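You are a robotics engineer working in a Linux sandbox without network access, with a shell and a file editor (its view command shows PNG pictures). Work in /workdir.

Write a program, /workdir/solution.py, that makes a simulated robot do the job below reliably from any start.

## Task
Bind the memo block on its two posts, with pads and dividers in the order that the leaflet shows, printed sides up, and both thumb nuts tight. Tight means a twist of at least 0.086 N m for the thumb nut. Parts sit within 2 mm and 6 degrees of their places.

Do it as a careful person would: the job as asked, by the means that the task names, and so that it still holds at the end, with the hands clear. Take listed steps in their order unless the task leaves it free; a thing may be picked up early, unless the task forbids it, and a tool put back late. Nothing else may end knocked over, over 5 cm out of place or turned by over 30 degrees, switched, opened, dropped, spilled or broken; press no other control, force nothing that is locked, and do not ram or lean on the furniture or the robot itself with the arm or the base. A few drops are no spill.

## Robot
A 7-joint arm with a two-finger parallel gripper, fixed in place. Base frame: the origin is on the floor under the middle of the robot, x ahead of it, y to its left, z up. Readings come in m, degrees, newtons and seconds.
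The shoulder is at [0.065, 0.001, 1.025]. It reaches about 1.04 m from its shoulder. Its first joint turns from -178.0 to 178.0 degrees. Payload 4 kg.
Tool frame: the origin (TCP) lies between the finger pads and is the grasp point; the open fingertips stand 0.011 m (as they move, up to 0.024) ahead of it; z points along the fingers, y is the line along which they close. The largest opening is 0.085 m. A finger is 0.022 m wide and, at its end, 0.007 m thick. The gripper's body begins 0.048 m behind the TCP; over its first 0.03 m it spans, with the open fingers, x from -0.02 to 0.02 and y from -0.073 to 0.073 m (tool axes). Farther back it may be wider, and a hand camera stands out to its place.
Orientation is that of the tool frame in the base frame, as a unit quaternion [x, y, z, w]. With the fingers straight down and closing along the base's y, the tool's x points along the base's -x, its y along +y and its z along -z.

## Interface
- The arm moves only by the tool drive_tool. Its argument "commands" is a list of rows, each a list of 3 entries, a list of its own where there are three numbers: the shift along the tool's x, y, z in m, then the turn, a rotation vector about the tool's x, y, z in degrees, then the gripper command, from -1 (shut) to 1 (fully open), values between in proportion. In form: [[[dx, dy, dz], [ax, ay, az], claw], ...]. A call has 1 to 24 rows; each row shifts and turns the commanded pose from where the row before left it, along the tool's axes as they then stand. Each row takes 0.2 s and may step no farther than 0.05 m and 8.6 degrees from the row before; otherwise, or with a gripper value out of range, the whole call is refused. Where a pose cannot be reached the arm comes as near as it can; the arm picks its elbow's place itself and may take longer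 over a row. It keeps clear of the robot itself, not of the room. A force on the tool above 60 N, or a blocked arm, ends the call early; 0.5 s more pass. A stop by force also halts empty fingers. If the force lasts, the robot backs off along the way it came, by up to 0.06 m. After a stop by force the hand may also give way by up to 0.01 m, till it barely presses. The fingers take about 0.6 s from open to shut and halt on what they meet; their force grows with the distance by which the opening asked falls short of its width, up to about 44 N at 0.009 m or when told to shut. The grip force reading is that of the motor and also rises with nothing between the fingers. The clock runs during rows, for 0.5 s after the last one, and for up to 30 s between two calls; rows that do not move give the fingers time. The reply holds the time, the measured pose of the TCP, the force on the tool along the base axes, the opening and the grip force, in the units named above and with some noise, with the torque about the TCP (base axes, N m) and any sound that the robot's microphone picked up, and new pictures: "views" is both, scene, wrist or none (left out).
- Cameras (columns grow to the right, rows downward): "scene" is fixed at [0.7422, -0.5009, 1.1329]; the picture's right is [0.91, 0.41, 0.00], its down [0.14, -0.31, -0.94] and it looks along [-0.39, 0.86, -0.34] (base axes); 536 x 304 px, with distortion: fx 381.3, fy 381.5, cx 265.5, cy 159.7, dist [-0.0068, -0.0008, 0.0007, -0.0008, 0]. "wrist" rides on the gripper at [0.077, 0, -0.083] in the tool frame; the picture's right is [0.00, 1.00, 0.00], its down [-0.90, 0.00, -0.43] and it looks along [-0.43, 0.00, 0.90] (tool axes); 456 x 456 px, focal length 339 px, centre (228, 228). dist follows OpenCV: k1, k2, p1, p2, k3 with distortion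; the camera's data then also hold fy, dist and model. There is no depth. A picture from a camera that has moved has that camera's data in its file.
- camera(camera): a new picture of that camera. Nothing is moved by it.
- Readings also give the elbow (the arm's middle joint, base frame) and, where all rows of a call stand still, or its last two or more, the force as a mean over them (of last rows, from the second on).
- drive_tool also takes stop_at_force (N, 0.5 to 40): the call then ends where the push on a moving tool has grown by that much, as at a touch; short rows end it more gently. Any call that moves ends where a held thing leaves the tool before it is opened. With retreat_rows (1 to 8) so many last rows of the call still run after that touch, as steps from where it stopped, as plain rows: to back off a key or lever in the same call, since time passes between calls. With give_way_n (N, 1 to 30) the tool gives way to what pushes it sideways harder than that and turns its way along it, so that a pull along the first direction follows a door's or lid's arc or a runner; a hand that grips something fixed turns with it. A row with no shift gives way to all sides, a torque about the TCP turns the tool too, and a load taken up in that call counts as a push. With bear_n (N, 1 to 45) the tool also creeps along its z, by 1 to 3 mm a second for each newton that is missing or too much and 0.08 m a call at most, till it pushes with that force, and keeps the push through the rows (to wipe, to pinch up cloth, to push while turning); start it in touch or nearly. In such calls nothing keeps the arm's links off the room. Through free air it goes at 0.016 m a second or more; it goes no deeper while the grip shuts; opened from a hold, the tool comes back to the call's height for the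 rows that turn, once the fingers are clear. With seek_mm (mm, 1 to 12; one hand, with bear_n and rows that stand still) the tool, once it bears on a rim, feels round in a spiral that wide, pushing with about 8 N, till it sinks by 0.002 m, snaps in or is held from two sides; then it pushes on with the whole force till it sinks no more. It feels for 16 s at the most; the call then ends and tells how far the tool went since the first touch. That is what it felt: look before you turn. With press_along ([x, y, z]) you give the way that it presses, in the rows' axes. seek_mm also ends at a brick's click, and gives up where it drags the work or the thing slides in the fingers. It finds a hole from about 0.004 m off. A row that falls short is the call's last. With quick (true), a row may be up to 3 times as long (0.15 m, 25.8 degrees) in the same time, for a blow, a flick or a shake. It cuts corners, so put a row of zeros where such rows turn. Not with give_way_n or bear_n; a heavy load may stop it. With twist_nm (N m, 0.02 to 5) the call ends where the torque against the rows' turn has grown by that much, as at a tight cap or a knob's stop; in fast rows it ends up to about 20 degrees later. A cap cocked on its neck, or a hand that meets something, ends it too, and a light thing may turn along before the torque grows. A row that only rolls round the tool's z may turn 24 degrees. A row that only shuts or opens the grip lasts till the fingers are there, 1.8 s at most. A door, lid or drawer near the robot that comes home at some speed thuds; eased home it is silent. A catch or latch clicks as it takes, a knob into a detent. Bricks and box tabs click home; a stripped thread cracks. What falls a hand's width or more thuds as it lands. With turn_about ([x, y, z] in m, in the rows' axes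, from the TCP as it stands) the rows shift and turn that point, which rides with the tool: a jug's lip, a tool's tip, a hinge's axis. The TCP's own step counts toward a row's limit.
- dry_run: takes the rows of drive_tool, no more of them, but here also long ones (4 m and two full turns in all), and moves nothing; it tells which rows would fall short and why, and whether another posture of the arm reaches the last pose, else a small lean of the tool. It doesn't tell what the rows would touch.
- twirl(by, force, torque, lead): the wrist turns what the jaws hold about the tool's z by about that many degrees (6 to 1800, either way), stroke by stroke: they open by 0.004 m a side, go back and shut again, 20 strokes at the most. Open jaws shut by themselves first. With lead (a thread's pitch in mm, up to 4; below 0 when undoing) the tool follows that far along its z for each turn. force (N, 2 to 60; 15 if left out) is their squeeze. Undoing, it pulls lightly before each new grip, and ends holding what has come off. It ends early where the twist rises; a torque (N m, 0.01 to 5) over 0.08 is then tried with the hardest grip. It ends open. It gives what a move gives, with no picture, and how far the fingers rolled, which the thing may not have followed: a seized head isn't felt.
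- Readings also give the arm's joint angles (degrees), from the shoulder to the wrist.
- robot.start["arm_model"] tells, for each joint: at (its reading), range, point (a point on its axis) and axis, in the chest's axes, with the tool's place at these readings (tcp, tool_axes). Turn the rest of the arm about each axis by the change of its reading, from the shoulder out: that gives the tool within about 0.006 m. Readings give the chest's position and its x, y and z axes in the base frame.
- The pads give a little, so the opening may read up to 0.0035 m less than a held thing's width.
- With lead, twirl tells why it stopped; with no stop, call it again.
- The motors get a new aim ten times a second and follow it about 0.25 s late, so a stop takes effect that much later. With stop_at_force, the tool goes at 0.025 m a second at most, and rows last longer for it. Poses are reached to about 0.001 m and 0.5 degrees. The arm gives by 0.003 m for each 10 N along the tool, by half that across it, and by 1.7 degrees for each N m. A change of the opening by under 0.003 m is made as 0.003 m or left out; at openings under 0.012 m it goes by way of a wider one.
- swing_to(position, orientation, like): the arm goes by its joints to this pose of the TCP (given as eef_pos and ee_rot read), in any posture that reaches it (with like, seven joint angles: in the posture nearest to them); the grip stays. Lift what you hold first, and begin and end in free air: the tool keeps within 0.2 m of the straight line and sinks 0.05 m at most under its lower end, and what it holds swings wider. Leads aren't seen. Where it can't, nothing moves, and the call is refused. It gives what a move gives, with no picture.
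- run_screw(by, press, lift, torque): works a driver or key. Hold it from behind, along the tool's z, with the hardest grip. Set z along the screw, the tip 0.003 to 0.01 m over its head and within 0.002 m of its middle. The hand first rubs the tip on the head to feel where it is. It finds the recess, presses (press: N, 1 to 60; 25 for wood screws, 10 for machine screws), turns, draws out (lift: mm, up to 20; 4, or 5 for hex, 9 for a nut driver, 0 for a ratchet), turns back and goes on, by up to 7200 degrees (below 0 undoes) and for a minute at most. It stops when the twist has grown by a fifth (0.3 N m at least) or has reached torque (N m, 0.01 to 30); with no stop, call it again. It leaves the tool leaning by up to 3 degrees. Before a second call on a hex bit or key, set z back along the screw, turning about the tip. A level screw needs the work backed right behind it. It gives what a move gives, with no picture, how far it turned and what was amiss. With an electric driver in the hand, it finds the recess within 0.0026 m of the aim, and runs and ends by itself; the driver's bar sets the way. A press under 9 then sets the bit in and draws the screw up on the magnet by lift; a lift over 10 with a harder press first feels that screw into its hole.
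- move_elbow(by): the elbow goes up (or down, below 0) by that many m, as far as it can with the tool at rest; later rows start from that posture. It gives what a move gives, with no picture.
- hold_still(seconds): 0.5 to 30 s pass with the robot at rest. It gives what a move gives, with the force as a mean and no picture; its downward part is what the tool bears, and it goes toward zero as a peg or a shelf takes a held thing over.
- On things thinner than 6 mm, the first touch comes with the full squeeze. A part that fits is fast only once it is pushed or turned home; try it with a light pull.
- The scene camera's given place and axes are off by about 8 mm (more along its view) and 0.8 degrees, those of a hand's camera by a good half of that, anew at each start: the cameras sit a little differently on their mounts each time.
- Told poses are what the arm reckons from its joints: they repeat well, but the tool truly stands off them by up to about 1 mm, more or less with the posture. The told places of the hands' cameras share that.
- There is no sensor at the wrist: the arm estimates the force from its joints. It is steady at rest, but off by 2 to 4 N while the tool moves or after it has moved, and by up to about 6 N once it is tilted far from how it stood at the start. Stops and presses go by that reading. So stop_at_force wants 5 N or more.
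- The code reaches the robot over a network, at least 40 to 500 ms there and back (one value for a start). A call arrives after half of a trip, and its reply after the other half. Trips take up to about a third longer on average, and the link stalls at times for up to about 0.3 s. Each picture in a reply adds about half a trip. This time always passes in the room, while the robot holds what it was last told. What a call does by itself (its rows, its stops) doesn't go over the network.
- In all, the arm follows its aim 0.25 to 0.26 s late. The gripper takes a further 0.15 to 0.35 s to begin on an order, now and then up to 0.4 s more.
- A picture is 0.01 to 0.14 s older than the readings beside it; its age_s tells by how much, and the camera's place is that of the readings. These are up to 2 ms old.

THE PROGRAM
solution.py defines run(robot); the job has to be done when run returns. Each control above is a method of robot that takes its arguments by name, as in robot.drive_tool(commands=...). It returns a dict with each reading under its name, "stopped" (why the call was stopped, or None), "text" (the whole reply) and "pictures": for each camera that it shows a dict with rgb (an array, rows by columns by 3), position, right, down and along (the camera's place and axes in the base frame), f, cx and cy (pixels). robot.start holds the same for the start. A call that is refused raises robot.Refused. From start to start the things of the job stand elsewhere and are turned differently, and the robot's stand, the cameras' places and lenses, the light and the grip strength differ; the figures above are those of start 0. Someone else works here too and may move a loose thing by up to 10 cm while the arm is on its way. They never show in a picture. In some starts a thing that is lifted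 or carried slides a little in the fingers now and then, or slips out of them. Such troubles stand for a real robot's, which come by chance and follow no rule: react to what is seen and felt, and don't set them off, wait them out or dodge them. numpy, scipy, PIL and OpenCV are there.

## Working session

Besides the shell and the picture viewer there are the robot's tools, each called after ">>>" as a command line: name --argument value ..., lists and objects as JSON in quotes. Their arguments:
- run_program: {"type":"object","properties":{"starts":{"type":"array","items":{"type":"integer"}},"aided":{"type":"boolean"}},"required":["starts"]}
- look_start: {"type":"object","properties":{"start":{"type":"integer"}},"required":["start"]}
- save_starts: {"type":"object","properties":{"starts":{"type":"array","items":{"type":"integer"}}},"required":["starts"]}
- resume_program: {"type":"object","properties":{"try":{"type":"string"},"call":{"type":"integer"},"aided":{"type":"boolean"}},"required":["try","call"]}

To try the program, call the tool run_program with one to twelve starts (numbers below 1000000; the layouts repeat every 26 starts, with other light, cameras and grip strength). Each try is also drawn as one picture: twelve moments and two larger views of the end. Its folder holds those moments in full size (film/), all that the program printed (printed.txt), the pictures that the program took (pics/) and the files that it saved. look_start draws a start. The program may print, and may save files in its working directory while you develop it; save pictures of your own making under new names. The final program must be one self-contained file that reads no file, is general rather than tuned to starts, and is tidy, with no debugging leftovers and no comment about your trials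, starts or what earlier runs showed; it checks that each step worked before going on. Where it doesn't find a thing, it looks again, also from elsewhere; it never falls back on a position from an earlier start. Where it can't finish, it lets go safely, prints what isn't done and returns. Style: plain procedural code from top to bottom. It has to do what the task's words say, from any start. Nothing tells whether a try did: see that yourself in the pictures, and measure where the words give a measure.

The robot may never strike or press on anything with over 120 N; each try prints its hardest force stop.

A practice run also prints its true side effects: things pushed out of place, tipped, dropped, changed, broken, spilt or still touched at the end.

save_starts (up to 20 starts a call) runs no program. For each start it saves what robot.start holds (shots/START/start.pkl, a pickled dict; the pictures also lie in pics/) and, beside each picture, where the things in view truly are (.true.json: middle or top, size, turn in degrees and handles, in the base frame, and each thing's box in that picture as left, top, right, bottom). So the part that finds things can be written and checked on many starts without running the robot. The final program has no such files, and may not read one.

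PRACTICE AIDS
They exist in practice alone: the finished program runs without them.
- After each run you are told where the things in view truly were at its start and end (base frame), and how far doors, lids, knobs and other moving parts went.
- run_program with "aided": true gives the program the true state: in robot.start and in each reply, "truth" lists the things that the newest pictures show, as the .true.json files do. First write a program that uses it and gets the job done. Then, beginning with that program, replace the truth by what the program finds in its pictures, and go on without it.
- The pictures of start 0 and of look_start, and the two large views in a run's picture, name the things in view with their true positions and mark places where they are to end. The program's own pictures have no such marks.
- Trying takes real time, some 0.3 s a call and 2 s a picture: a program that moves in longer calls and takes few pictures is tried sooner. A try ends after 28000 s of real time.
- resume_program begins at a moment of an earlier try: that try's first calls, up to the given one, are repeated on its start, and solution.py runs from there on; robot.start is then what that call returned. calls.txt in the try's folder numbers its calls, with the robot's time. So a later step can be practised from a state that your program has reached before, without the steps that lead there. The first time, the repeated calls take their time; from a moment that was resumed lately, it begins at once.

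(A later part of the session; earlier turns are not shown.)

```bash
cd /workdir; cat build.sh show.sh ed.py; wc -l src/*.py; cat src/a_head.py src/b_things.py src/c_geom.py src/d_arm.py
```

```text
#!/bin/sh
cd /workdir; cat src/[a-s]_*.py > solution.py; [ "$1" = final ] || cat src/z_debug.py >> solution.py; python3 -m py_compile solution.py
#!/bin/sh
# brief log: only anomalies
for s in "$@"; do f=$(ls -d runs/*start$s | tail -1); echo "== $f"; python3 - $f/log.txt <<'P'
import sys,re
L=open(sys.argv[1]).read().split('\n'); out=[]
for l in L:
    t=l[11:].strip()
    bad=False
    if re.match(r'(SHORT|ODD|NO ROUTE|route|Traceback|File|look_for|press_down|drag_|read_order)',t) or 'Error' in l: bad='->' in t or not re.match(r'look_for|press_down|drag_',t)
    if t.startswith('ODD') and int(l[:5])<30: bad=False
    if re.match(r'(thread_on|hover_over_posts|screw_on|take_stock|refit_base|find_base|calibrate_at_base).*-> (False|None)',t): bad=True
    if t.startswith('refit_held') and ('None' in t or float(re.search(r'-> ([\d.]+)',t)[1])>2): bad=True
    if t.startswith('is_seated') and ('False' in t or float(re.search(r'flat([\d.]+)',t)[1])<.7): bad=True
    if t.startswith('feel') and int(l[:5])>60 and float(re.search(r'-> (-?[\d.]+)',t)[1])>1.2: bad=True
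    if t.startswith('ease_down') and float(re.search(r'of ([\d.]+)',t)[1])-float(re.search(r'-> (-?[\d.]+)',t)[1])>1: bad=True
    if t.startswith('screw_on') and '(' in t: bad=True
    if t.startswith('best_grasp') and ('None' in t or float(re.search(r'cost([\d.]+)',t)[1])>3.5): bad=True
    pass
    if bad: out.append((l[:11]+t)[:170])
print('\n'.join(out[:int(__import__('os').environ.get('N',30))]), '\n..%d'%len(out))
P
done
def sub(f,a,b,n=1):
    s=open('/workdir/src/'+f).read(); assert s.count(a)>=1,(f,a); assert n!=1 or s.count(a)==1,(f,a,s.count(a)); open('/workdir/src/'+f,'w').write(s.replace(a,b))
def fn(f,name,new):
    import re
    s=open('/workdir/src/'+f).read(); m=re.search(r'^def '+name+r'\(.*?(?=\n\n\n|\Z)',s,re.S|re.M); assert m,name
    tail=s[m.end():] or '\n'
    open('/workdir/src/'+f,'w').write(s[:m.start()]+new.strip('\n')+tail if new.strip() else s[:m.start()]+tail.lstrip('\n'))
   30 src/a_head.py
   38 src/b_things.py
   90 src/c_geom.py
  117 src/d_arm.py
   95 src/e_cam.py
   68 src/f_shapes.py
   48 src/g_see.py
  134 src/h_find.py
  220 src/i_scene.py
  235 src/j_plan.py
  388 src/k_steps.py
   41 src/t_collect.py
   15 src/t_creep.py
   61 src/t_mech.py
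   15 src/t_mech2.py
   24 src/t_mech3.py
   31 src/t_mech4.py
   37 src/t_mech5.py
   69 src/z_debug.py
 1756 total
"""Binds the memo block: stacks its parts on the two posts and tightens both thumb nuts."""
from types import SimpleNamespace as Record

import cv2
import numpy as np
from scipy.optimize import least_squares, linear_sum_assignment
from scipy.spatial.transform import Rotation

MM = 0.001
UP = np.array([0.0, 0.0, 1.0])
TABLE_Z = 0.74

# The arm and its hand, in the tool's axes where they belong to the tool.
SHOULDER = np.array([0.06, 0.0, 1.025])
UPPER_ARM, FOREARM, WRIST_TO_TCP = 0.4208, 0.3143, 0.3095
WRIST_RANGE = (0.285, 0.722)
MAX_ROLL, MIN_BEND = 160.0, 7.0
FULL_GAP = 0.085
TIP_BY_GAP = np.array([[0, 12, 25, 42, 51, 55, 68, 85], [23.9, 24.0, 23.7, 22.2, 20.8, 20.1, 16.8, 10.8]]) * MM
FINGERTIP_EDGES = np.array([[(-6, 0, 0), (6, 0, 0)], [(9.5, 0.5, -1.2), (9.5, 3, -1.2)], [(-11, 0, -7), (-11, 0, -20)]]) * MM
CAMERA_AT = np.array([0.077, 0.0, -0.0833])
CAMERA_AXES = Rotation.from_euler('xyz', [-25.48, 0, 90], degrees=True).as_matrix()


# How things are handled.
OPEN_BY = 0.01
SQUEEZE_BY = 0.0065
HOVER = 0.006
NUT_TWIST = 0.125
THREAD_LEAD = 0.8

# Colours from shade to full light, as log(red / green), log(blue / green) and log(green), less those of the table.
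COLOURS = {
    'table': [(0.07, -0.13, -1.5), (0.02, -0.04, -0.6), (0.0, 0.0, -0.1), (0.0, 0.0, 0.3)],
    'grey': [(0.22, 0.1, -2.2), (0.17, 0.17, -1.1), (0.15, 0.19, -0.6), (0.15, 0.2, -0.2)],
    'white': [(0.22, 0.07, -0.5), (0.18, 0.12, 0.1), (0.17, 0.15, 0.4), (0.17, 0.15, 0.7)],
    'wood': [(0.45, -0.08, -1.9), (0.42, -0.05, -1.2), (0.38, -0.02, -0.8), (0.33, 0.02, -0.55)],
    'blue': [(0.06, 0.25, -1.3), (0.0, 0.31, -0.8), (-0.04, 0.35, -0.1), (-0.04, 0.31, 0.45)],
    'green': [(0.03, -0.29, -1.2), (-0.01, -0.21, -0.6), (-0.04, -0.15, 0.0), (-0.03, -0.11, 0.5)],
    'yellow': [(0.38, -0.63, -1.1), (0.33, -0.54, -0.5), (0.24, -0.41, 0.2), (0.16, -0.24, 0.5)],
    'orange': [(0.63, -0.4, -1.3), (0.54, -0.3, -0.6), (0.4, -0.21, 0.1), (0.24, -0.13, 0.4)],
    'pink': [(0.6, 0.16, -1.3), (0.54, 0.23, -0.6), (0.43, 0.27, 0.1), (0.3, 0.26, 0.35)],
    'purple': [(0.55, 0.6, -1.8), (0.49, 0.63, -1.2), (0.43, 0.67, -0.6), (0.41, 0.65, 0.0)],
    'teal': [(-0.5, 0.0, -1.5), (-0.53, 0.05, -0.9), (-0.59, 0.14, -0.1), (-0.55, 0.14, 0.3)],
    'red': [(1.28, 0.02, -2.4), (1.2, 0.05, -1.8), (1.06, 0.15, -1.2), (0.99, 0.18, -0.4)],
    'cream': [(0.33, -0.1, -1.0), (0.28, -0.06, -0.4), (0.22, 0.02, 0.1), (0.17, 0.07, 0.55)],
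    'brass': [(0.45, -0.8, -1.9), (0.42, -0.72, -0.9), (0.34, -0.55, 0.05), (0.17, -0.1, 0.5)],
}
LABELS = list(COLOURS) + ['glare']
BRASSY = ('brass', 'yellow', 'glare')
PALE = ('white', 'cream', 'wood', 'grey', 'glare')
PADS = ('blue', 'green', 'yellow', 'orange', 'pink')
TAB_MIDDLES = {'white': -0.042, 'red': -0.014, 'teal': 0.014, 'purple': 0.042}
POST_X, POST_Y, POST_TOP = 0.036, 0.019, 0.0405
HOLE_Y = 0.017
BASE_HEIGHT, BOARD_HEIGHT, RAIL_HEIGHT = 0.026, 0.006, 0.007
RAILS = [(x, y) for x in (-0.123, -0.027, 0.027, 0.123) for y in (-0.092, 0.0, 0.092)]
PINS = [(-0.105, -0.092), (-0.045, -0.092), (0.045, 0.092), (0.105, 0.092)]
SHEET_COLOURS = [LABELS.index(c) for c in (*PADS, *TAB_MIDDLES, 'cream', 'brass')]

# How far a fit may move a thing, along and about its own axes.
FREE = (0.02, 0.02, 0.02, 0.4, 0.4, 0.4)
NEARLY_LEVEL = (0.02, 0.02, 0.0005, 0.006, 0.006, 0.4)
LEVEL = (0.02, 0.02, 0.00003, 0.0002, 0.0002, 0.4)
UNCALIBRATED = (0.02, 0.02, 0.02, 0.003, 0.003, 0.1)
UPRIGHT = (0.02, 0.02, 0.02, 0.0002, 0.0002, 0.0002)
IN_FINGERS = (0.02, 0.001, 0.02, 0.002, 0.4, 0.01)
FIXED = (1e-7,) * 6

# ---------------------------------------------------------------- geometry

def unit(v):
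    return v / np.maximum(np.linalg.norm(v, axis=-1, keepdims=True), 1e-12)


def wrap(degrees):
    return (degrees + 180.0) % 360.0 - 180.0


def turn(axis, degrees):
    return Rotation.from_euler(axis, degrees, degrees=True).as_matrix()


def pose(position, axes=np.eye(3)):
    T = np.eye(4)
    T[:3, :3], T[:3, 3] = axes, position
    return T


def inverse(T):
    return pose(-T[:3, :3].T @ T[:3, 3], T[:3, :3].T)


def apply(T, points):
    return np.asarray(points) @ T[:3, :3].T + T[:3, 3]


def shifted(T, by):
    return pose(T[:3, 3] + by, T[:3, :3])


def nudged(T, step):
    """The pose moved by a shift and a rotation vector, both in its own axes."""
    return T @ pose(step[:3], Rotation.from_rotvec(step[3:]).as_matrix())


def heading(v):
    return np.degrees(np.arctan2(v[1], v[0]))


def toward(degrees):
    return np.array([np.cos(np.radians(degrees)), np.sin(np.radians(degrees)), 0.0])


def bearing(point):
    return heading(point - SHOULDER)


def angle_between(a, b):
    return np.degrees(np.arccos(np.clip(unit(a) @ unit(b), -1, 1)))


def fingers_down(yaw, lean=0.0):
    """Tool axes with the camera toward yaw; a lean takes the wrist away from the camera's side."""
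    return turn('z', yaw) @ np.diag([1.0, -1.0, -1.0]) @ turn('y', lean)


def yaw_of(T):
    """Where the tool's x would point if the tool were stood upright the shortest way."""
    return heading((T[0, 0] - T[1, 1], T[1, 0] + T[0, 1]))


def wrist_of(T):
    return T[:3, 3] - WRIST_TO_TCP * T[:3, 2]


def roll_of(T):
    """How far the camera is turned from pointing away from the robot: about the last joint's angle."""
    return wrap(yaw_of(T) - bearing(wrist_of(T)))


def bend_of(T):
    """How far the hand points below the line of the forearm, with the elbow up. Near zero the wrist flips."""
    arm = wrist_of(T) - SHOULDER
    span = np.linalg.norm(arm)
    forearm = np.arcsin(arm[2] / span) - np.arccos(np.clip((FOREARM ** 2 + span ** 2 - UPPER_ARM ** 2) / (2 * FOREARM * span), -1, 1))
    return np.degrees(forearm - np.arctan2(T[2, 2], T[:3, 2] @ toward(heading(arm))))


def reachable(T, leeway=0.0):
    span = np.linalg.norm(wrist_of(T) - SHOULDER)
    return (WRIST_RANGE[0] - leeway < span < WRIST_RANGE[1] + leeway and abs(roll_of(T)) < MAX_ROLL + 500 * leeway
            and bend_of(T) > MIN_BEND - 500 * leeway)


def tip_ahead(gap):
    return np.interp(gap, *TIP_BY_GAP)



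# ---------------------------------------------------------------- moving the arm

def tool_pose(reading):
    return pose(reading['eef_pos'], Rotation.from_quat(reading['ee_rot']).as_matrix())


def note(job, reading, aim=None):
    """Keeps a reply, and the pose that the arm is now commanded to: the aim, or else the measured one."""
    job.reading, job.tool = reading, shifted(tool_pose(reading), job.bias)
    job.aim = job.tool if aim is None else aim


def off_aim(job):
    off = inverse(job.aim) @ job.tool
    return max(np.linalg.norm(off[:3, 3]), 0.1 * Rotation.from_matrix(off[:3, :3]).magnitude())


def drive(job, path, **options):
    """One call with a row for each pose. A stop leaves the arm commanded to where it is."""
    rows, claw = [], float(np.clip(2 * job.gap / FULL_GAP - 1, -1, 1))
    for before, T in zip([job.aim, *path], path):
        step = inverse(before) @ T
        rows.append([step[:3, 3].tolist(), Rotation.from_matrix(step[:3, :3]).as_rotvec(degrees=True).tolist(), claw])
    reading = job.robot.drive_tool(commands=rows, **{'views': 'none', **options})
    note(job, reading, None if reading['stopped'] else path[-1])
    return not reading['stopped']


def between(A, B, step=0.04):
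    """Poses along the straight line from A to B. The tool keeps its lean and turns the way that its last joint allows."""
    yaw, end_yaw = yaw_of(A), yaw_of(B)
    swing = roll_of(B) - roll_of(A) + wrap(bearing(wrist_of(B)) - bearing(wrist_of(A)))
    lean = turn('z', -yaw) @ A[:3, :3]
    change = Rotation.from_matrix(turn('z', -end_yaw) @ B[:3, :3] @ lean.T).as_rotvec()
    rotation = abs(swing) + np.degrees(np.linalg.norm(change))
    count = int(max(1, np.ceil(np.linalg.norm(B[:3, 3] - A[:3, 3]) / step), np.ceil(rotation / 8.0)))
    return [pose(A[:3, 3] + k * (B[:3, 3] - A[:3, 3]), turn('z', yaw + k * swing) @ Rotation.from_rotvec(k * change).as_matrix() @ lean)
            for k in np.arange(1, count + 1) / count]


def through(start, *goals, step=0.04):
    path = [start]
    for goal in goals:
        path += between(path[-1], goal, step)
    return path[1:]


def follow(job, path, gap=None, **options):
    """Drives through the poses. Tells whether the arm got to the last one unhindered."""
    job.gap = job.gap if gap is None else gap
    for first in range(0, len(path), 24):
        if not drive(job, path[first:first + 24], **options):
            return False
        if off_aim(job) > 2 * MM and not drive(job, [job.aim] * 2):
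            return False
        if off_aim(job) > 5 * MM:
            job.aim = job.tool
            return False
    return True


def move(job, *goals, gap=None, step=0.04, **options):
    return follow(job, through(job.aim, *goals, step=step), gap, **options)


def set_gap(job, gap):
    follow(job, [job.aim] * 3, gap)


def feel(job, shift, force=6.0):
    """Goes slowly by this shift, or till the hand touches something. Tells how far short it has stopped."""
    goal = job.tool[:3, 3] + shift
    move(job, shifted(job.aim, shift), step=0.004, stop_at_force=force)
    return unit(shift) @ (goal - job.tool[:3, 3])


def settle_at(job, goal):
    """Moves to the goal and makes up for what the joints' friction leaves over."""
    move(job, goal, step=0.02)
    for _ in range(4):
        drive(job, [job.aim])
        miss = inverse(job.tool) @ goal
        turned = Rotation.from_matrix(miss[:3, :3])
        if not 0.5 * MM < max(np.linalg.norm(miss[:3, 3]), 0.06 * turned.magnitude()) < 6 * MM:
            break
        move(job, nudged(job.aim, 0.6 * np.r_[miss[:3, 3], turned.as_rotvec()]))


def ease_down(job, goal, spots, depth):
    """Sinks to this depth under the goal in short steps, and steers these spots of the tool along their plumb lines.
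    Tells how far down the tool has come when it is there or is held up."""
    lag = job.tool[2, 3] - job.aim[2, 3]
    for count in range(36):
        now, sunk = apply(job.tool, spots), goal[2, 3] - job.tool[2, 3]
        if sunk > depth - 0.5 * MM or job.tool[2, 3] - job.aim[2, 3] - lag > 2.2 * MM:
            break
        miss, middle, line = (apply(goal, spots) - now) * (1, 1, 0), now.mean(axis=0), now[-1] - now[0]
        twist = np.degrees(np.cross(line, miss[-1] - miss[0])[2] / max(line @ line, MM ** 2))
        astray = np.linalg.norm(miss, axis=1).max() > 0.45 * MM and HOVER - 0.0025 < sunk < HOVER + 0.001 and count < 24
        step = 0.45 * miss.mean(axis=0) - (0.1 if astray else 1.0) * MM * UP
        if not drive(job, [pose(middle + step, turn('z', 0.45 * twist)) @ pose(-middle) @ job.aim]):
            break
    return goal[2, 3] - job.tool[2, 3]


def swing(job, goal):
    """Goes by the joints to a pose in free air, with the elbow up."""
    like = [bearing(wrist_of(goal)), 10, 0, 90, 0, 70, roll_of(goal)]
    note(job, job.robot.swing_to(position=goal[:3, 3].tolist(), orientation=Rotation.from_matrix(goal[:3, :3]).as_quat().tolist(),
                                 like=[float(angle) for angle in like]), goal)


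def holding(job):
    """Whether the fingers are still shut on the thing that was picked up."""
    return job.held is not None and -4 * MM < job.reading['finger_gap'] - 2 * job.held.half[1] < 0.02 and job.reading['grip_force'] > 4
```

```bash
cd /workdir; cat src/j_plan.py
```

```text
# ---------------------------------------------------------------- keeping clear of things

def slabs_of(job, without=(), coarse=False):
    """The top faces of all that stands on the table, as (pose, half sizes). The fingertips may brush rigid things,
    so these count a little lower than they are, and loose things a little higher."""
    slabs = [(job.leaflet.pose @ pose((0, 0, 0.008)), job.leaflet.half + 0.012),
             (pose(apply(job.leaflet.pose, (0, 0.15, 0)), turn('z', heading(job.leaflet.pose[:3, 0]))) @ pose((0, 0.03, 0.01)), (0.222, 0.04))]
    for board in job.boards:
        slabs.append((shifted(board.pose, -MM * UP), board.half + 1.5 * MM))
        slabs += [(board.pose @ pose((x, y, RAIL_HEIGHT - 0.5 * MM)), (0.004, 0.026)) for x, y in RAILS]
        slabs += [(board.pose @ pose((x, y, RAIL_HEIGHT - 0.5 * MM)), (0.004, 0.004)) for x, y in PINS]
    top = POST_TOP + 0.008 * bool(job.nuts_on)
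    slabs.append((job.base.pose @ pose((0, 0, top * coarse)), job.base.half + 3 * MM))
    slabs.append((job.base.pose @ pose((0, -0.002, stack_height(job))), (0.061, 0.031)))
    slabs += [(job.base.pose @ pose((x, POST_Y, top)), [0.014 if x in job.nuts_on else 0.006] * 2) for x in (-POST_X, POST_X)]
    for thing in job.loose:
        if thing.pose is not None and not any(thing is other for other in without):
            slabs.append((thing.pose @ pose((0, 0, 0.8 * MM)), thing.half + 1.5 * MM))
            if thing.tab is not None:
                slabs.append((thing.pose @ pose((thing.tab, -0.03, 0.8 * MM)), (0.0135, 0.0055)))
    return slabs


def headroom(job, slabs, points):
    """How high each point is above whatever lies under it."""
    room = points[..., 2] - job.table_z + MM
    low, high = points.reshape(-1, 3).min(axis=0), points.reshape(-1, 3).max(axis=0)
    for T, half in slabs:
        if np.linalg.norm((np.clip(T[:3, 3], low, high) - T[:3, 3])[:2]) < np.hypot(*half):
            local = apply(inverse(T), points)
            height = local[..., 2] / T[2, 2]
            over = (abs(local[..., 0] - height * T[2, 0]) < half[0]) & (abs(local[..., 1] - height * T[2, 1]) < half[1])
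            room = np.where(over, np.minimum(room, height), room)
    return room


def fingertip_points(*gaps):
    return np.array([(x, side * (gap / 2 + y), tip_ahead(gap)) for gap in gaps for side in (-1, 1)
                     for x in np.linspace(-0.011, 0.011, 7) for y in (0, 0.007)])


def hand_points(gap):
    """Points on the fingers above their tips, the gripper's body, the camera and the wrist."""
    boxes = finger_boxes(gap)
    boxes = boxes[1:3] + boxes[4:] + [corners_of((-0.02, -0.073, -0.078), (0.02, 0.073, -0.048)),
                                      corners_of((0.04, -0.04, -0.115), (0.1, 0.04, -0.075))]
    edges = [(a + b) / 2 for box in boxes for i, a in enumerate(box) for b in box[i:] if np.sum(a != b) < 2]
    return np.vstack([edges] + [round_rim((0, 0), 0.052, 8, 1)[:, :3] - back * UP for back in np.arange(0.1, 0.36, 0.05)])


def load_points(job):
    """Points on the hand and on what it holds, in the tool's axes."""
    points = [fingertip_points(job.gap), hand_points(job.gap)]
    if job.held is not None:
        points.append(apply(job.grip, grid(job.held.half, 0.02 if job.held.half[1] > 0.02 else 0.007).reshape(-1, 3) - job.held.thick * UP))
    return np.vstack(points)


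def least_room(job, slabs, poses, points):
    return headroom(job, slabs, np.array([apply(T, points) for T in poses])).min()


def drawn_in(job, T, height, share):
    """The pose at another height, and this share of the way to an upright pose in the clear middle of the table."""
    middle = SHOULDER + 0.42 * toward(job.bearing)
    lean = Rotation.from_matrix(T[:3, :3] @ fingers_down(yaw_of(T)).T).as_rotvec()
    position = T[:3, 3] + share * (middle - T[:3, 3])
    axes = Rotation.from_rotvec(lean * min(1, max(1 - share, 0.27 / (np.linalg.norm(lean) + 1e-9)))).as_matrix()
    return pose((*position[:2], height), axes @ fingers_down(yaw_of(T)))


def route(job, start, goal):
    """The shortest low way from start to goal that the arm can follow with the hand and its load clear of everything."""
    slabs, points = slabs_of(job, coarse=True), load_points(job)
    needed = min(0.012, least_room(job, slabs, (start, goal), points) - MM)
    lowest = min(start[2, 3], goal[2, 3])
    ways = [(rise + 0.25 * max(shares) + 0.05 * sum(shares), rise, shares) for rise in (0, 0.025, 0.05, 0.08, 0.12, 0.18, 0.25)
            for shares in ((0, 0), (0.25, 0.25), (0.5, 0), (0, 0.5), (0.6, 0.6), (1, 0), (0, 1), (1, 1))]
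    for _, rise, shares in sorted(ways):
        stops = [drawn_in(job, T, max(T[2, 3], lowest + rise), share) for T, share in zip((start, goal), shares)]
        close = through(start, *stops, goal, step=0.015)
        if all(reachable(T, 0.006) for T in close[3:]) and least_room(job, slabs, close, points) > needed:
            return through(start, *stops, goal)
    return None


def travel(job, goal, gap=None):
    """Goes to a pose in free air. Where the arm doesn't get there, it rises and goes by its joints."""
    job.gap = job.gap if gap is None else gap
    path = route(job, job.aim, goal) if job.reading['joint angles'][5] > 0 else None
    if path is not None and follow(job, path):
        if off_aim(job) > 1.5 * MM:
            job.aim = job.tool
            move(job, goal)
        return True
    if job.held is not None and not holding(job):
        return False
    high = job.table_z + 0.27
    move(job, shifted(job.aim, 0.03 * UP), drawn_in(job, job.aim, high, 0.7))
    swing(job, drawn_in(job, goal, high, 0.7))
    path = route(job, job.aim, goal)
    return path is not None and follow(job, path)


def aimed_at(point, axes, distance):
    """The pose from which the camera has the point at that distance, a little above the middle of its picture."""
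    sight = axes @ CAMERA_AXES @ unit(np.array([0, -0.17, 1]))
    return pose(point - distance * sight - axes @ CAMERA_AT, axes)


def viewpoint(job, point, distance):
    """A pose within reach and clear of things from which to look down on the point."""
    slabs, points, near_yaw = slabs_of(job, coarse=True), load_points(job), wrap(yaw_of(job.aim) - bearing(point))
    yaws = sorted((0, -25, 25, -50, 50), key=lambda yaw: abs(yaw - near_yaw))
    poses = [aimed_at(point, fingers_down(bearing(point) + yaw, lean), distance + further)
             for further in (0, 0.05, 0.1) for lean in (15, 25, 35, 5, 45) for yaw in yaws]
    return next((T for T in poses if reachable(T, -0.01) and least_room(job, slabs, [T], points) > 0.02), None)


# ---------------------------------------------------------------- choosing grasps and places

def seat_of(job, thing):
    """Where the thing's top face lies once it is on its posts."""
    if thing.name == 'nut':
        free_post = next(x for x in (-POST_X, POST_X) if x not in job.nuts_on)
        return job.base.pose @ pose((free_post, POST_Y, stack_height(job) + thing.thick))
    return job.base.pose @ pose((0, POST_Y - thing.holes[0, 1], stack_height(job) + thing.thick))


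def placing_pose(job, thing, grip):
    """The tool's pose that holds the thing just above its posts, or None if the arm can't take it with this grip."""
    seat = shifted(seat_of(job, thing), (POST_TOP - stack_height(job) + HOVER) * UP)
    if thing.name == 'nut':
        axes = fingers_down(bearing(seat[:3, 3]))
        return pose(seat[:3, 3] - axes @ grip[:3, 3], axes) if angle_between(grip[:3, 2], -UP) < 8 else None
    poses = [T @ inverse(grip) for T in [seat] + [half_turned(seat)] * (thing.name == 'strip')]
    leaflet, points = slabs_of(job)[:2], hand_points(0.06)
    return min((T for T in poses if reachable(T, -0.01) and abs(roll_of(T)) < MAX_ROLL - 5
                and least_room(job, leaflet, [shifted(T, -0.04 * UP)], points) > 0.005), key=lambda T: abs(roll_of(T)), default=None)


def plan_grasps(job, thing, without=(), skew=0.0, roll=0.0):
    """The ways to take the thing across its width. A leaning fingertip bites even on a thin edge.
    Skew and roll turn the fingers from square to the thing's sides, about its normal and about its length."""
    is_nut, slabs, square = thing.name == 'nut', slabs_of(job, [thing, *without]), skew == roll == 0
    slant, drop = abs(np.tan(np.radians(skew))), thing.half[1] * abs(np.sin(np.radians(roll)))
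    width = 2 * thing.half[1] * np.hypot(1, slant) + 0.012 * slant
    tips, hand = fingertip_points(width + OPEN_BY, width + OPEN_BY / 2, width), hand_points(width + OPEN_BY)
    wanted, least = (0.0095, 0.005) if is_nut else (0.0055, 0.0013 if square else 0.0005)
    shifts = np.array([0.0]) if is_nut else np.arange(-0.048, 0.049, 0.004) * (1 - 0.6 * slant)
    plans = []
    for spin in range(0, 360, 15 if is_nut else 180):
        frame = thing.pose @ pose(np.zeros(3), turn('x', roll) @ turn('z', spin + skew))
        for lean in (0, 15, 25, 35, 45) if is_nut else (14, 22, 30, 38, 46, 54):
            axes, up = fingers_down(0, lean), frame[:3, 2]
            bite = axes @ (-0.011, 0, tip_ahead(width))
            first = frame @ pose(-(bite + drop) * UP - (axes @ (0, 0, 0.016) if is_nut else bite + (0.005, 0, 0)) * (1, 0, 0), axes)
            moves = shifts[:, None, None] * thing.pose[:3, 0] - wanted * up
            lack = np.maximum(-headroom(job, slabs, apply(first, tips) + moves).min(axis=1),
                              0.003 - headroom(job, slabs, apply(first, hand) + moves).min(axis=1))
            for shift, depth in zip(shifts, wanted - np.maximum(lack, 0) * up[2]):
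                T = shifted(first, shift * thing.pose[:3, 0] - depth * up)
                on_tab = thing.tab is not None and abs(shift + 0.002 * frame[:3, 0] @ thing.pose[:3, 0] - thing.tab) < 0.024 + 0.026 * slant
                if depth > least and not on_tab and reachable(T) and reachable(shifted(T, 0.03 * up)):
                    cost = (abs(shift) / 0.03 + lean / 20 + max(0, wanted - 0.0015 - depth) / MM + (abs(skew) + abs(roll)) / 12
                            + max(0, abs(roll_of(T)) - 125) / 20 + abs(roll_of(T)) / 300)
                    plans.append(Record(tool=T, up=up, width=width, depth=depth, cost=cost, square=square, spin=spin, lean=lean, shift=shift,
                                        skew=skew, roll=roll))
    return plans


def best_grasp(job, thing, to_bind):
    """The best grasp; for a thing that is to go on its posts, one that allows this without setting it down on the way."""
    plans, slope = plan_grasps(job, thing), np.degrees(np.arcsin(thing.pose[2, 1]))
    if thing.name != 'nut' and (len(thing.failed) > 1 or all(plan.depth < 0.002 for plan in plans)):
        ways = [(skew, -roll) for skew in (0, -12, 12, -20, 20, -28, 28) for roll in np.arange(0, slope * 1.1, np.copysign(4, slope)).tolist() or [0]]
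        plans += [plan for skew, roll in ways[1:] for plan in plan_grasps(job, thing, (), skew, roll)]
    best, level = None, angle_between(thing.pose[:3, 2], UP) < 1
    for plan in sorted(plans, key=lambda plan: plan.cost):
        if best is not None and plan.cost > best.cost:
            break
        plan.cost += sum(2.0 for old in thing.failed if old.spin == plan.spin and abs(old.shift - plan.shift) < 0.012 and old.square == plan.square)
        plan.direct = to_bind and plan.square and (level or thing.name != 'nut')
        placing = placing_pose(job, thing, inverse(plan.tool) @ thing.pose) if plan.direct else None
        plan.direct = placing is not None
        plan.cost += max(0, abs(roll_of(placing)) - 125) / 20 if plan.direct else 4.0 * to_bind
        best = plan if best is None or plan.cost < best.cost else best
    return best


def lying_on(job, thing, views):
    """The loose things that lie on this one, as their heights and the colours where they overlap show."""
    found = []
    face = apply(thing.pose, grid(thing.half - MM, 0.002).reshape(-1, 3))
    if thing.tab is not None:
        face = np.vstack([face, apply(thing.pose, grid((0.011, 0.003), 0.002).reshape(-1, 3) + (thing.tab, -0.03, 0))])
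    for other in job.loose:
        if other is thing or other.pose is None:
            continue
        local = apply(inverse(other.pose), face)
        under = (abs(local[:, :2]) < other.half - MM).all(axis=1)
        if other.name == 'nut':
            under &= np.linalg.norm(local[:, :2], axis=1) < other.half[0] - MM
        if under.sum() > 2:
            theirs, own, _ = mosaic(views, face[None, under], [lambda v, t=t: odds_of(v, t.colours) for t in (other, thing)])
            if np.mean(theirs - own) + np.clip(-local[under, 2].mean() / 0.004, -0.7, 0.7) > 0:
                found.append(other)
    return found


def parking_pose(job, thing):
    """A pose of the tool that lays the held thing on a flat, free place, with room for the fingers."""
    points = job.points[::2, ::2]
    ground = -headroom(job, slabs_of(job), points) + MM
    levels = [job.table_z] + [board.pose[2, 3] for board in job.boards]
    radius, places = np.linalg.norm((points - SHOULDER)[..., :2], axis=2), []
    crowded = cv2.distanceTransform((ground < job.table_z + 0.02).astype(np.uint8), cv2.DIST_L2, 5) * 0.004
    needs = Record(name='space', half=np.maximum(thing.half + (0.008, 0.016), 0.03))
    for yaw in range(0, 180, 15):
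        face = stencils(needs, yaw, 0.004, 0.009)[0]
        for level in levels:
            flat = (abs(ground - level) < 0.2 * MM) & (job.on_table[::2, ::2] > 0)
            fits = (cv2.filter2D(flat.astype(np.float32), -1, face, borderType=cv2.BORDER_CONSTANT) > 0.9995) & (abs(radius - 0.5) < 0.17)
            cost = np.linalg.norm((points - job.aim[:3, 3])[..., :2], axis=2) + abs(radius - 0.5) + 3 * np.maximum(0.08 - crowded, 0)
            for at in np.argwhere(fits[::2, ::2]) * 2:
                places += [(cost[tuple(at)], (*points[tuple(at)][:2], level + thing.thick), way) for way in (yaw, yaw + 180)]
    now = heading((job.aim @ job.grip)[:3, 0])
    slabs, hand = slabs_of(job), hand_points(FULL_GAP)
    for _, position, yaw in sorted(places, key=lambda place: place[0] + abs(wrap(place[2] - now)) / 900):
        T = pose(position, turn('z', yaw)) @ inverse(job.grip)
        if reachable(T, -0.01) and reachable(shifted(T, 0.04 * UP)) and abs(roll_of(T)) < 140 and least_room(job, slabs, [T], hand) > 0.004:
            return T
    return None
```

```bash
cd /workdir; cat src/k_steps.py
```

```text
# ---------------------------------------------------------------- looking around

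def look(job):
    """A picture from the hand camera, once the arm has come to rest."""
    drive(job, [job.aim], views='wrist')
    view = make_view(job.reading['pictures']['wrist'], job.reading['finger_gap'])
    view.camera = nudged(view.told, job.mount)
    job.bias, job.tool = job.bias + (view.tool - job.tool)[:3, 3], view.tool
    if job.green is not None:
        label_view(view, job.green)
    return view


def look_at(job, point, distance=0.21):
    goal = viewpoint(job, point, distance)
    if goal is not None:
        travel(job, goal)
    return look(job)


def high_pose(direction, lean, radius=0.46, height=0.48):
    axes = fingers_down(direction, lean)
    return pose(SHOULDER * [1, 1, 0] + radius * toward(direction) + (TABLE_Z + height) * UP - axes @ CAMERA_AT, axes)


def survey(job, directions=(-40, -20, 0, 20, 40), **placing):
    """Pictures of the whole table from high above it."""
    if bearing(job.aim[:3, 3]) > job.bearing:
        directions = directions[::-1]
    views = []
    for direction in directions:
        goal = high_pose(job.bearing + direction, **{'lean': 40, **placing})
        (move if job.aim[2, 3] > TABLE_Z + 0.3 else travel)(job, goal)
        views.append(look(job))
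    return views


def touch_base(job):
    """The height of the base's top, by a touch with the fingertips, or None if it isn't where it should be."""
    axes, corner = fingers_down(bearing(job.base.pose[:3, 3]) + 30, 14), np.array([-0.011, 0, tip_ahead(0.01)])
    on_top = pose(apply(job.base.pose, (0, -0.012, 0)) - axes @ corner, axes)
    travel(job, shifted(on_top, 0.06 * UP), gap=0.012)
    move(job, shifted(on_top, 0.015 * UP))
    touched = feel(job, -0.023 * UP, 5.0) > 2 * MM
    level = apply(job.tool, corner)[2]
    move(job, shifted(on_top, 0.06 * UP))
    return level if touched and abs(level - TABLE_Z - BASE_HEIGHT) < 0.006 else None


def calibrate_at_base(job, earlier, pairs):
    """Finds the camera's mount and the table's height exactly, from three views of the base and a touch on its top."""
    middle, views = job.base.pose[:3, 3], []
    for yaw in (-110, 0, 110):
        travel(job, pose(middle + 0.11 * UP, fingers_down(bearing(middle) + yaw)))
        views.append(look(job))
    found = [job.base.pose for view in views if find_base(job, [view])]
    level = touch_base(job) if len(found) == 3 and np.ptp(found, axis=0).max() < 0.05 else None
    if level is None:
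        return False
    top = grid(job.base.half, 0.018).reshape(-1, 3)
    pixels = [project(view, apply(fit(job.base, T, [view], (), UNCALIBRATED)[0], top)) for T, view in zip(found, views)]
    level_pairs = [Record(a=views[i], b=views[i - 1], at_a=pixels[i], at_b=pixels[i - 1]) for i in range(3)]
    job.table_z, job.mount = level - BASE_HEIGHT, fit_mount(earlier + views, pairs, level_pairs, level)
    return find_base(job, views)


def take_stock(job):
    """Finds the leaflet, the boards, the base and the loose things, and reads the order. Tells whether that has worked."""
    move(job, shifted(job.aim, max(TABLE_Z + 0.33 - job.aim[2, 3], 0) * UP), gap=FULL_GAP)
    swing(job, high_pose(job.bearing + np.copysign(40, bearing(job.aim[:3, 3]) - job.bearing), 40))
    views = survey(job)
    move(job, high_pose(job.bearing, 64, radius=0.42))
    views.append(look(job))
    swing(job, high_pose(job.bearing, 20))
    job.green, pairs = table_colour(views[:5]), shared_spots(views)
    job.mount = fit_mount(views, pairs)
    for view in views:
        label_view(view, job.green)
    if not find_leaflet(job, views, pairs):
        return False
    map_table(job, views[:5])
    if not (find_base(job, views[:5]) and calibrate_at_base(job, views, pairs)):
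        return False
    find_leaflet(job, views, pairs)
    map_table(job, views[:5])
    refresh(job, views[:5])
    job.order = read_order(job, views[5]) + ['cover', 'strip']
    return True


def look_for(job, thing):
    """Looks for a thing that has gone from its place: near there, on the memo block, and then all over the table."""
    if thing.last_seen is not None:
        refresh(job, [look_at(job, np.array([*thing.last_seen[:2], job.table_z]), 0.33)])
    if thing.pose is None:
        view = look_at(job, job.base.pose[:3, 3], 0.26)
        for height in np.linspace(stack_height(job), POST_TOP, 3) + thing.thick:
            if thing.pose is None:
                thing.pose = job.base.pose @ pose((0, 0, height))
                refresh(job, [view])
    if thing.pose is None:
        refresh(job, survey(job))
    if thing.pose is None:
        refresh(job, survey(job, (-52, -30, -10, 10, 30, 52), lean=30, radius=0.53, height=0.44))
    return thing.pose is not None


def held_box(job, view):
    """Boxes around what the hand holds."""
    if job.held is None:
        return []
    (x, y), tab, T = job.held.half + 1.5 * MM, job.held.tab, view.tool @ job.grip
    boxes = [corners_of((-x, -y, -job.held.thick), (x, y, 0))]
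    if tab is not None:
        boxes.append(corners_of((tab - 0.014, -y - 0.008, -job.held.thick), (tab + 0.014, -y, 0)))
    return [apply(T, box) for box in boxes]


def look_for_base(job):
    """Looks for the base, which isn't where it was, from higher up and to both sides of what the hand holds."""
    for distance, aside in ((0.3, 0.09), (0.3, -0.09), (0.42, 0.16), (0.42, -0.16)):
        middle = job.base.pose[:3, 3]
        view = look_at(job, middle + aside * toward(bearing(middle) + 90), distance)
        if find_base(job, [view], held_box(job, view)):
            return True
    return False


# ---------------------------------------------------------------- picking up and setting down

def refit_held(job, view, fresh=False):
    """Fits the held thing in the fingers. Tells how far it has shifted there, or None if it isn't seen."""
    thing, expected = job.held, view.tool @ job.grip
    slack = LEVEL if thing.name == 'nut' else IN_FINGERS if job.grasp.square else slack_for(thing, FREE)
    ends = [(-POST_X, 0, 0), (POST_X, 0, 0)] if len(thing.holes) else [(0, 0, 0)]
    start = right_way_round(thing, expected, [view], None) if fresh and thing.name != 'strip' else expected
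    before = fit(thing, start, [view], None, FIXED, 0)[1]
    T, share = max((fit(thing, start, [view], None, slack, miss) for miss in (0.002, 0.005, 0.012)), key=lambda entry: entry[1])
    if max(share, before) < 0.5:
        return None
    if fresh or share > before + 0.04:
        job.grip = inverse(view.tool) @ T
    job.dbg = before, share
    return np.linalg.norm(apply(view.tool @ job.grip, ends) - apply(start, ends), axis=1).max()


def let_go(job):
    """Opens the fingers, lifts the hand clear, and counts what it held as loose again."""
    thing, place = job.held, job.tool @ job.grip
    kept = holding(job)
    set_gap(job, max(2 * thing.half[1], job.reading['finger_gap']) + OPEN_BY)
    job.held, thing.pose, thing.last_seen = None, place if kept else None, place[:3, 3]
    job.loose = sorted([*job.loose, thing], key=lambda other: (other.name == 'nut', other.name == 'strip'))
    move(job, shifted(job.aim, 0.012 * UP), shifted(job.aim, max(0.035, job.base.pose[2, 3] + 0.035 - job.aim[2, 3]) * UP), step=0.015)


def set_down(job):
    """Lays the held thing on a free place."""
    goal = parking_pose(job, job.held) if holding(job) else None
    if goal is not None and travel(job, shifted(goal, 0.025 * UP)) and holding(job):
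        refit_held(job, look(job))
        room = least_room(job, slabs_of(job), [job.aim], load_points(job))
        feel(job, -(room - 1.5 * MM) * UP)
    elif holding(job):
        feel(job, -least_room(job, slabs_of(job), [job.aim], load_points(job)) * UP)
    let_go(job)


def clear_away(job, thing, depth):
    """Moves a thing that is in the way to a free place. Tells whether it has been moved."""
    taken = depth < 3 and pick_up(job, thing, False, depth + 1)
    if taken:
        set_down(job)
    return taken


def pick_up(job, thing, to_bind, depth=0):
    """One try at taking the thing; it may instead have to be looked for, or another thing be moved out of its way."""
    if thing.pose is None and not look_for(job, thing):
        return False
    before = thing.pose
    views = [look_at(job, before[:3, 3])]
    refresh(job, views)
    if thing.pose is None or np.linalg.norm(thing.pose[:3, 3] - before[:3, 3]) > 0.03:
        return False
    for other in lying_on(job, thing, views)[:1]:
        clear_away(job, other, depth)
        return False
    plan, before = best_grasp(job, thing, to_bind), thing.pose
    if plan is None or not plan.square:
        beside = [other for other in job.loose if other is not thing and other.pose is not None
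                  and np.linalg.norm(other.pose[:3, 3] - before[:3, 3]) < 0.14 and plan_grasps(job, thing, [other])
                  and not any(top is thing for top in lying_on(job, other, views))]
        if beside and clear_away(job, beside[0], depth) or plan is None:
            return False

    if not travel(job, shifted(plan.tool, 0.03 * plan.up), gap=plan.width + OPEN_BY):
        return False
    views.append(look(job))
    refresh(job, views[1:])
    if thing.pose is None or np.linalg.norm(thing.pose[:2, 3] - before[:2, 3]) > 0.004:
        return False
    hidden = look_alikes(job, thing)
    T = fit(thing, thing.pose, views, hidden, FREE if thing.name == 'nut' else slack_for(thing, FREE), 0.003)[0]
    if thing.name == 'nut' and angle_between(T[:3, 2], UP) < 7:
        T = fit(thing, pose(T[:3, 3]), views, hidden, UPRIGHT, 0.003)[0]
    thing.pose = laid_flat(job, thing, T, views, hidden)
    plan = best_grasp(job, thing, to_bind)
    return plan is not None and not lying_on(job, thing, views) and grasp(job, thing, plan)


def grasp(job, thing, plan):
    """Takes the thing as planned and lifts it. Tells whether it is then seen in the fingers."""
    if not travel(job, shifted(plan.tool, 0.03 * plan.up), gap=plan.width + OPEN_BY):
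        return False
    settle_at(job, shifted(plan.tool, (plan.depth + 0.004) * plan.up))
    short = feel(job, (plan.tool - job.tool)[:3, 3] - min(len(thing.failed), 2) * 0.5 * MM * plan.up)
    job.held, job.grip, job.grasp = thing, inverse(job.tool) @ thing.pose, plan
    job.loose = [other for other in job.loose if other is not thing]
    if short < max(plan.depth - MM, 1.5 * MM):
        set_gap(job, 2 * thing.half[1] - SQUEEZE_BY)
        if holding(job):
            on_base = over_base(job, thing.pose) and thing.pose[2, 3] > job.base.pose[2, 3]
            lift = job.base.pose[2, 3] + POST_TOP + 0.015 - thing.pose[2, 3] if on_base else 0.0
            move(job, shifted(job.aim, 0.008 * plan.up), shifted(job.aim, 0.008 * plan.up + max(lift, 0.024) * UP), step=0.008)
    if holding(job) and refit_held(job, look(job), fresh=True) is not None and holding(job):
        return True
    thing.failed.append(plan)
    set_down(job)
    return False


# ---------------------------------------------------------------- binding

def hover_over_posts(job):
    """Brings the held thing to just above its posts, after a look at the base from beside it. Gives that pose, or None."""
    thing = job.held
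    for _ in range(4):
        goal = placing_pose(job, thing, job.grip)
        if goal is None:
            return None
        middle, across = job.base.pose[:3, 3], unit(goal[:3, 1] * (1, 1, 0))
        sight = aimed_at(middle + stack_height(job) * UP, goal[:3, :3], 0.21)[:3, 3]
        sides = [pose(sight + side * (thing.half[1] * 1.7 + 0.04) * across, goal[:3, :3]) for side in (-1, 1)]
        slabs, points = slabs_of(job, coarse=True), load_points(job)
        sides.sort(key=lambda T: (not (reachable(T) and least_room(job, slabs, [T], points) > 0.008), -T[:3, 3] @ job.base.pose[:3, 1]))
        if not (travel(job, sides[0]) and holding(job)):
            return None
        view = look(job)
        if refit_held(job, view) is None:
            return None
        if not refit_base(job, view, held_box(job, view)):
            if not (find_base(job, [view], held_box(job, view)) or look_for_base(job)):
                return None
            continue
        for _ in range(3):
            goal = placing_pose(job, thing, job.grip)
            if goal is None or not (move(job, shifted(goal, 0.004 * UP), goal) and holding(job)):
                return None
            slid = refit_held(job, look(job))
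            if slid is None or not holding(job):
                return None
            if slid < 0.7 * MM:
                return placing_pose(job, thing, job.grip)
    return None


def is_seated(job, part):
    """Looks at a part that has been let go on the posts. Tells whether its holes are on them, and whether it lies flat."""
    view = look_at(job, job.base.pose[:3, 3] + stack_height(job) * UP, 0.19)
    T, share = fit(job.base, job.base.pose, [view], [box_of(part, seat_of(job, part)), *stack_boxes(job)], LEVEL, 0.004)
    job.base.pose = T if share > 0.5 else job.base.pose
    seat, posts = seat_of(job, part), post_boxes(job)
    flat, flat_share = fit(part, seat, [view], posts, LEVEL, 0.004, with_bores=False)
    starts = [flat, shifted(seat, 0.006 * UP), seat @ pose((0, 0.001, 0.007), turn('x', 15))]
    raised, share = max((fit(part, T, [view], posts, slack_for(part, FREE), with_bores=False) for T in starts), key=lambda entry: entry[1])
    lies_flat = flat_share > max(0.5, share - 0.15)
    part.pose = flat if lies_flat else raised
    off = np.linalg.norm((apply(part.pose, part.holes) - apply(seat, part.holes))[:, :2], axis=1).max()
    shows = face_share(part, part.pose, [view], part.colours + part.shades, posts)
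    part.off = flat_share, share, off, shows, angle_between(raised[:3, 2], UP), raised[2, 3] - seat[2, 3]
    return max(share, flat_share) > 0.5 and shows > 0.4 and off < (2.5 if lies_flat else 4) * MM, lies_flat


def press_down(job, part):
    """Presses a part that hangs on the posts down onto the stack, with the shut fingers between the posts."""
    spot = apply(job.base.pose, (0, POST_Y, stack_height(job) + part.thick))
    yaws = heading(job.base.pose[:3, 0]) + np.array([-90, 90])
    goal = pose(spot + tip_ahead(0) * UP, fingers_down(min(yaws, key=lambda yaw: abs(wrap(yaw - bearing(spot))))))
    above = shifted(goal, (POST_TOP - stack_height(job) + 0.012) * UP)
    travel(job, above, gap=0.012)
    feel(job, (goal - above)[:3, 3] - MM * UP, 10.0)
    move(job, above, step=0.02)


def thread_on(job):
    """Lowers the held part over both posts and lets it go. Tells whether it then lies on the stack."""
    part = job.held
    for _ in range(3):
        hover = hover_over_posts(job)
        if hover is None:
            break
        down = apply(hover, load_points(job))[:, 2].min() - (seat_of(job, part)[2, 3] - part.thick) - MM
        depth = min(HOVER + 0.0045, down)
        sunk = ease_down(job, hover, apply(job.grip, part.holes), depth)
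        slid = refit_held(job, look(job))
        if sunk > depth - 1.5 * MM and slid is not None and slid < 2 * MM:
            move(job, shifted(job.aim, -max(down - sunk, 0) * UP), step=0.005, stop_at_force=14.0)
            let_go(job)
            on_posts, lies_flat = is_seated(job, part)
            if on_posts and not lies_flat:
                press_down(job, part)
                on_posts, lies_flat = is_seated(job, part)
            return on_posts and lies_flat
        move(job, shifted(hover, 0.01 * UP), step=0.01)
    set_down(job)
    return False


def tighten(job):
    """Turns the nut between the fingers till it is tight. Tells by how many turns, or None if the twist never rose."""
    turns = 0.0
    for _ in range(6):
        note(job, job.robot.twirl(by=1800, force=15, torque=NUT_TWIST, lead=THREAD_LEAD))
        job.gap, turns = job.reading['finger_gap'], turns + abs(job.reading['fingers rolled']) / 360
        if job.reading['stopped']:
            return turns if 'torque' in job.reading['stopped'] else None
    return None


def screw_on(job):
    """Starts the held nut on the free post and turns it down tight. Tells whether it is tight and sits on the strip."""
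    nut, hover = job.held, hover_over_posts(job)
    if hover is None:
        set_down(job)
        return False
    if ease_down(job, hover, job.grip[None, :3, 3], HOVER + 0.004) < HOVER + 0.001:
        follow(job, [job.aim] * 2, bear_n=8.0, seek_mm=4.0)
    axis = pose(apply(job.tool, job.grip[:3, 3]))
    follow(job, [axis @ pose(np.zeros(3), turn('z', -8 * k)) @ inverse(axis) @ job.aim for k in range(1, 13)])
    set_gap(job, 2 * nut.half[1] + OPEN_BY)
    seat = seat_of(job, nut)
    settle_at(job, pose((*seat[:2, 3], job.tool[2, 3] - MM), hover[:3, :3]))
    turns = tighten(job)
    job.held = None
    move(job, shifted(job.aim, 0.04 * UP), step=0.01)
    view = look_at(job, seat[:3, 3], 0.17)
    T, share = fit(nut, seat, [view], (), LEVEL, 0.004)
    job.dbg2 = turns, share, (T - seat)[:2, 3] * 1000
    return turns is not None


def bind(job, thing):
    """Puts one part or nut on, with as many tries as it takes within reason."""
    for _ in range(14):
        if not pick_up(job, thing, True):
            continue
        if not job.grasp.direct:
            set_down(job)
        elif thing.name == 'nut':
            if screw_on(job):
                job.nuts_on.append(next(x for x in (-POST_X, POST_X) if x not in job.nuts_on))
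                return True
        elif thread_on(job):
            job.loose = [other for other in job.loose if other is not thing]
            job.stack.append(thing)
            return True
    return False


def run(robot):
    parts, nuts = make_parts(), [make_nut(), make_nut()]
    job = Record(robot=robot, gap=FULL_GAP, bias=np.zeros(3), mount=np.zeros(6), green=None, table_z=TABLE_Z, held=None, stack=[], nuts_on=[],
                 loose=[*parts.values(), *nuts], bearing=table_bearing(robot.start['pictures']['scene']),
                 leaflet=make_thing('leaflet', ['white', 'grey'], (0.42, 0.3, 0.001)),
                 base=make_thing('base', ['grey', 'white', 'cream'], (0.1391, 0.0734, BASE_HEIGHT)))
    note(job, robot.start)
    if not any(take_stock(job) for _ in range(3)):
        print('Not done: the leaflet or the base was not found.')
        return
    things = [parts[name] for name in job.order] + nuts
    for done, thing in enumerate(things):
        if not bind(job, thing):
            print('Not done:', ', '.join(rest.name for rest in things[done:]))
            break
    travel(job, high_pose(job.bearing, 20), gap=FULL_GAP)
```

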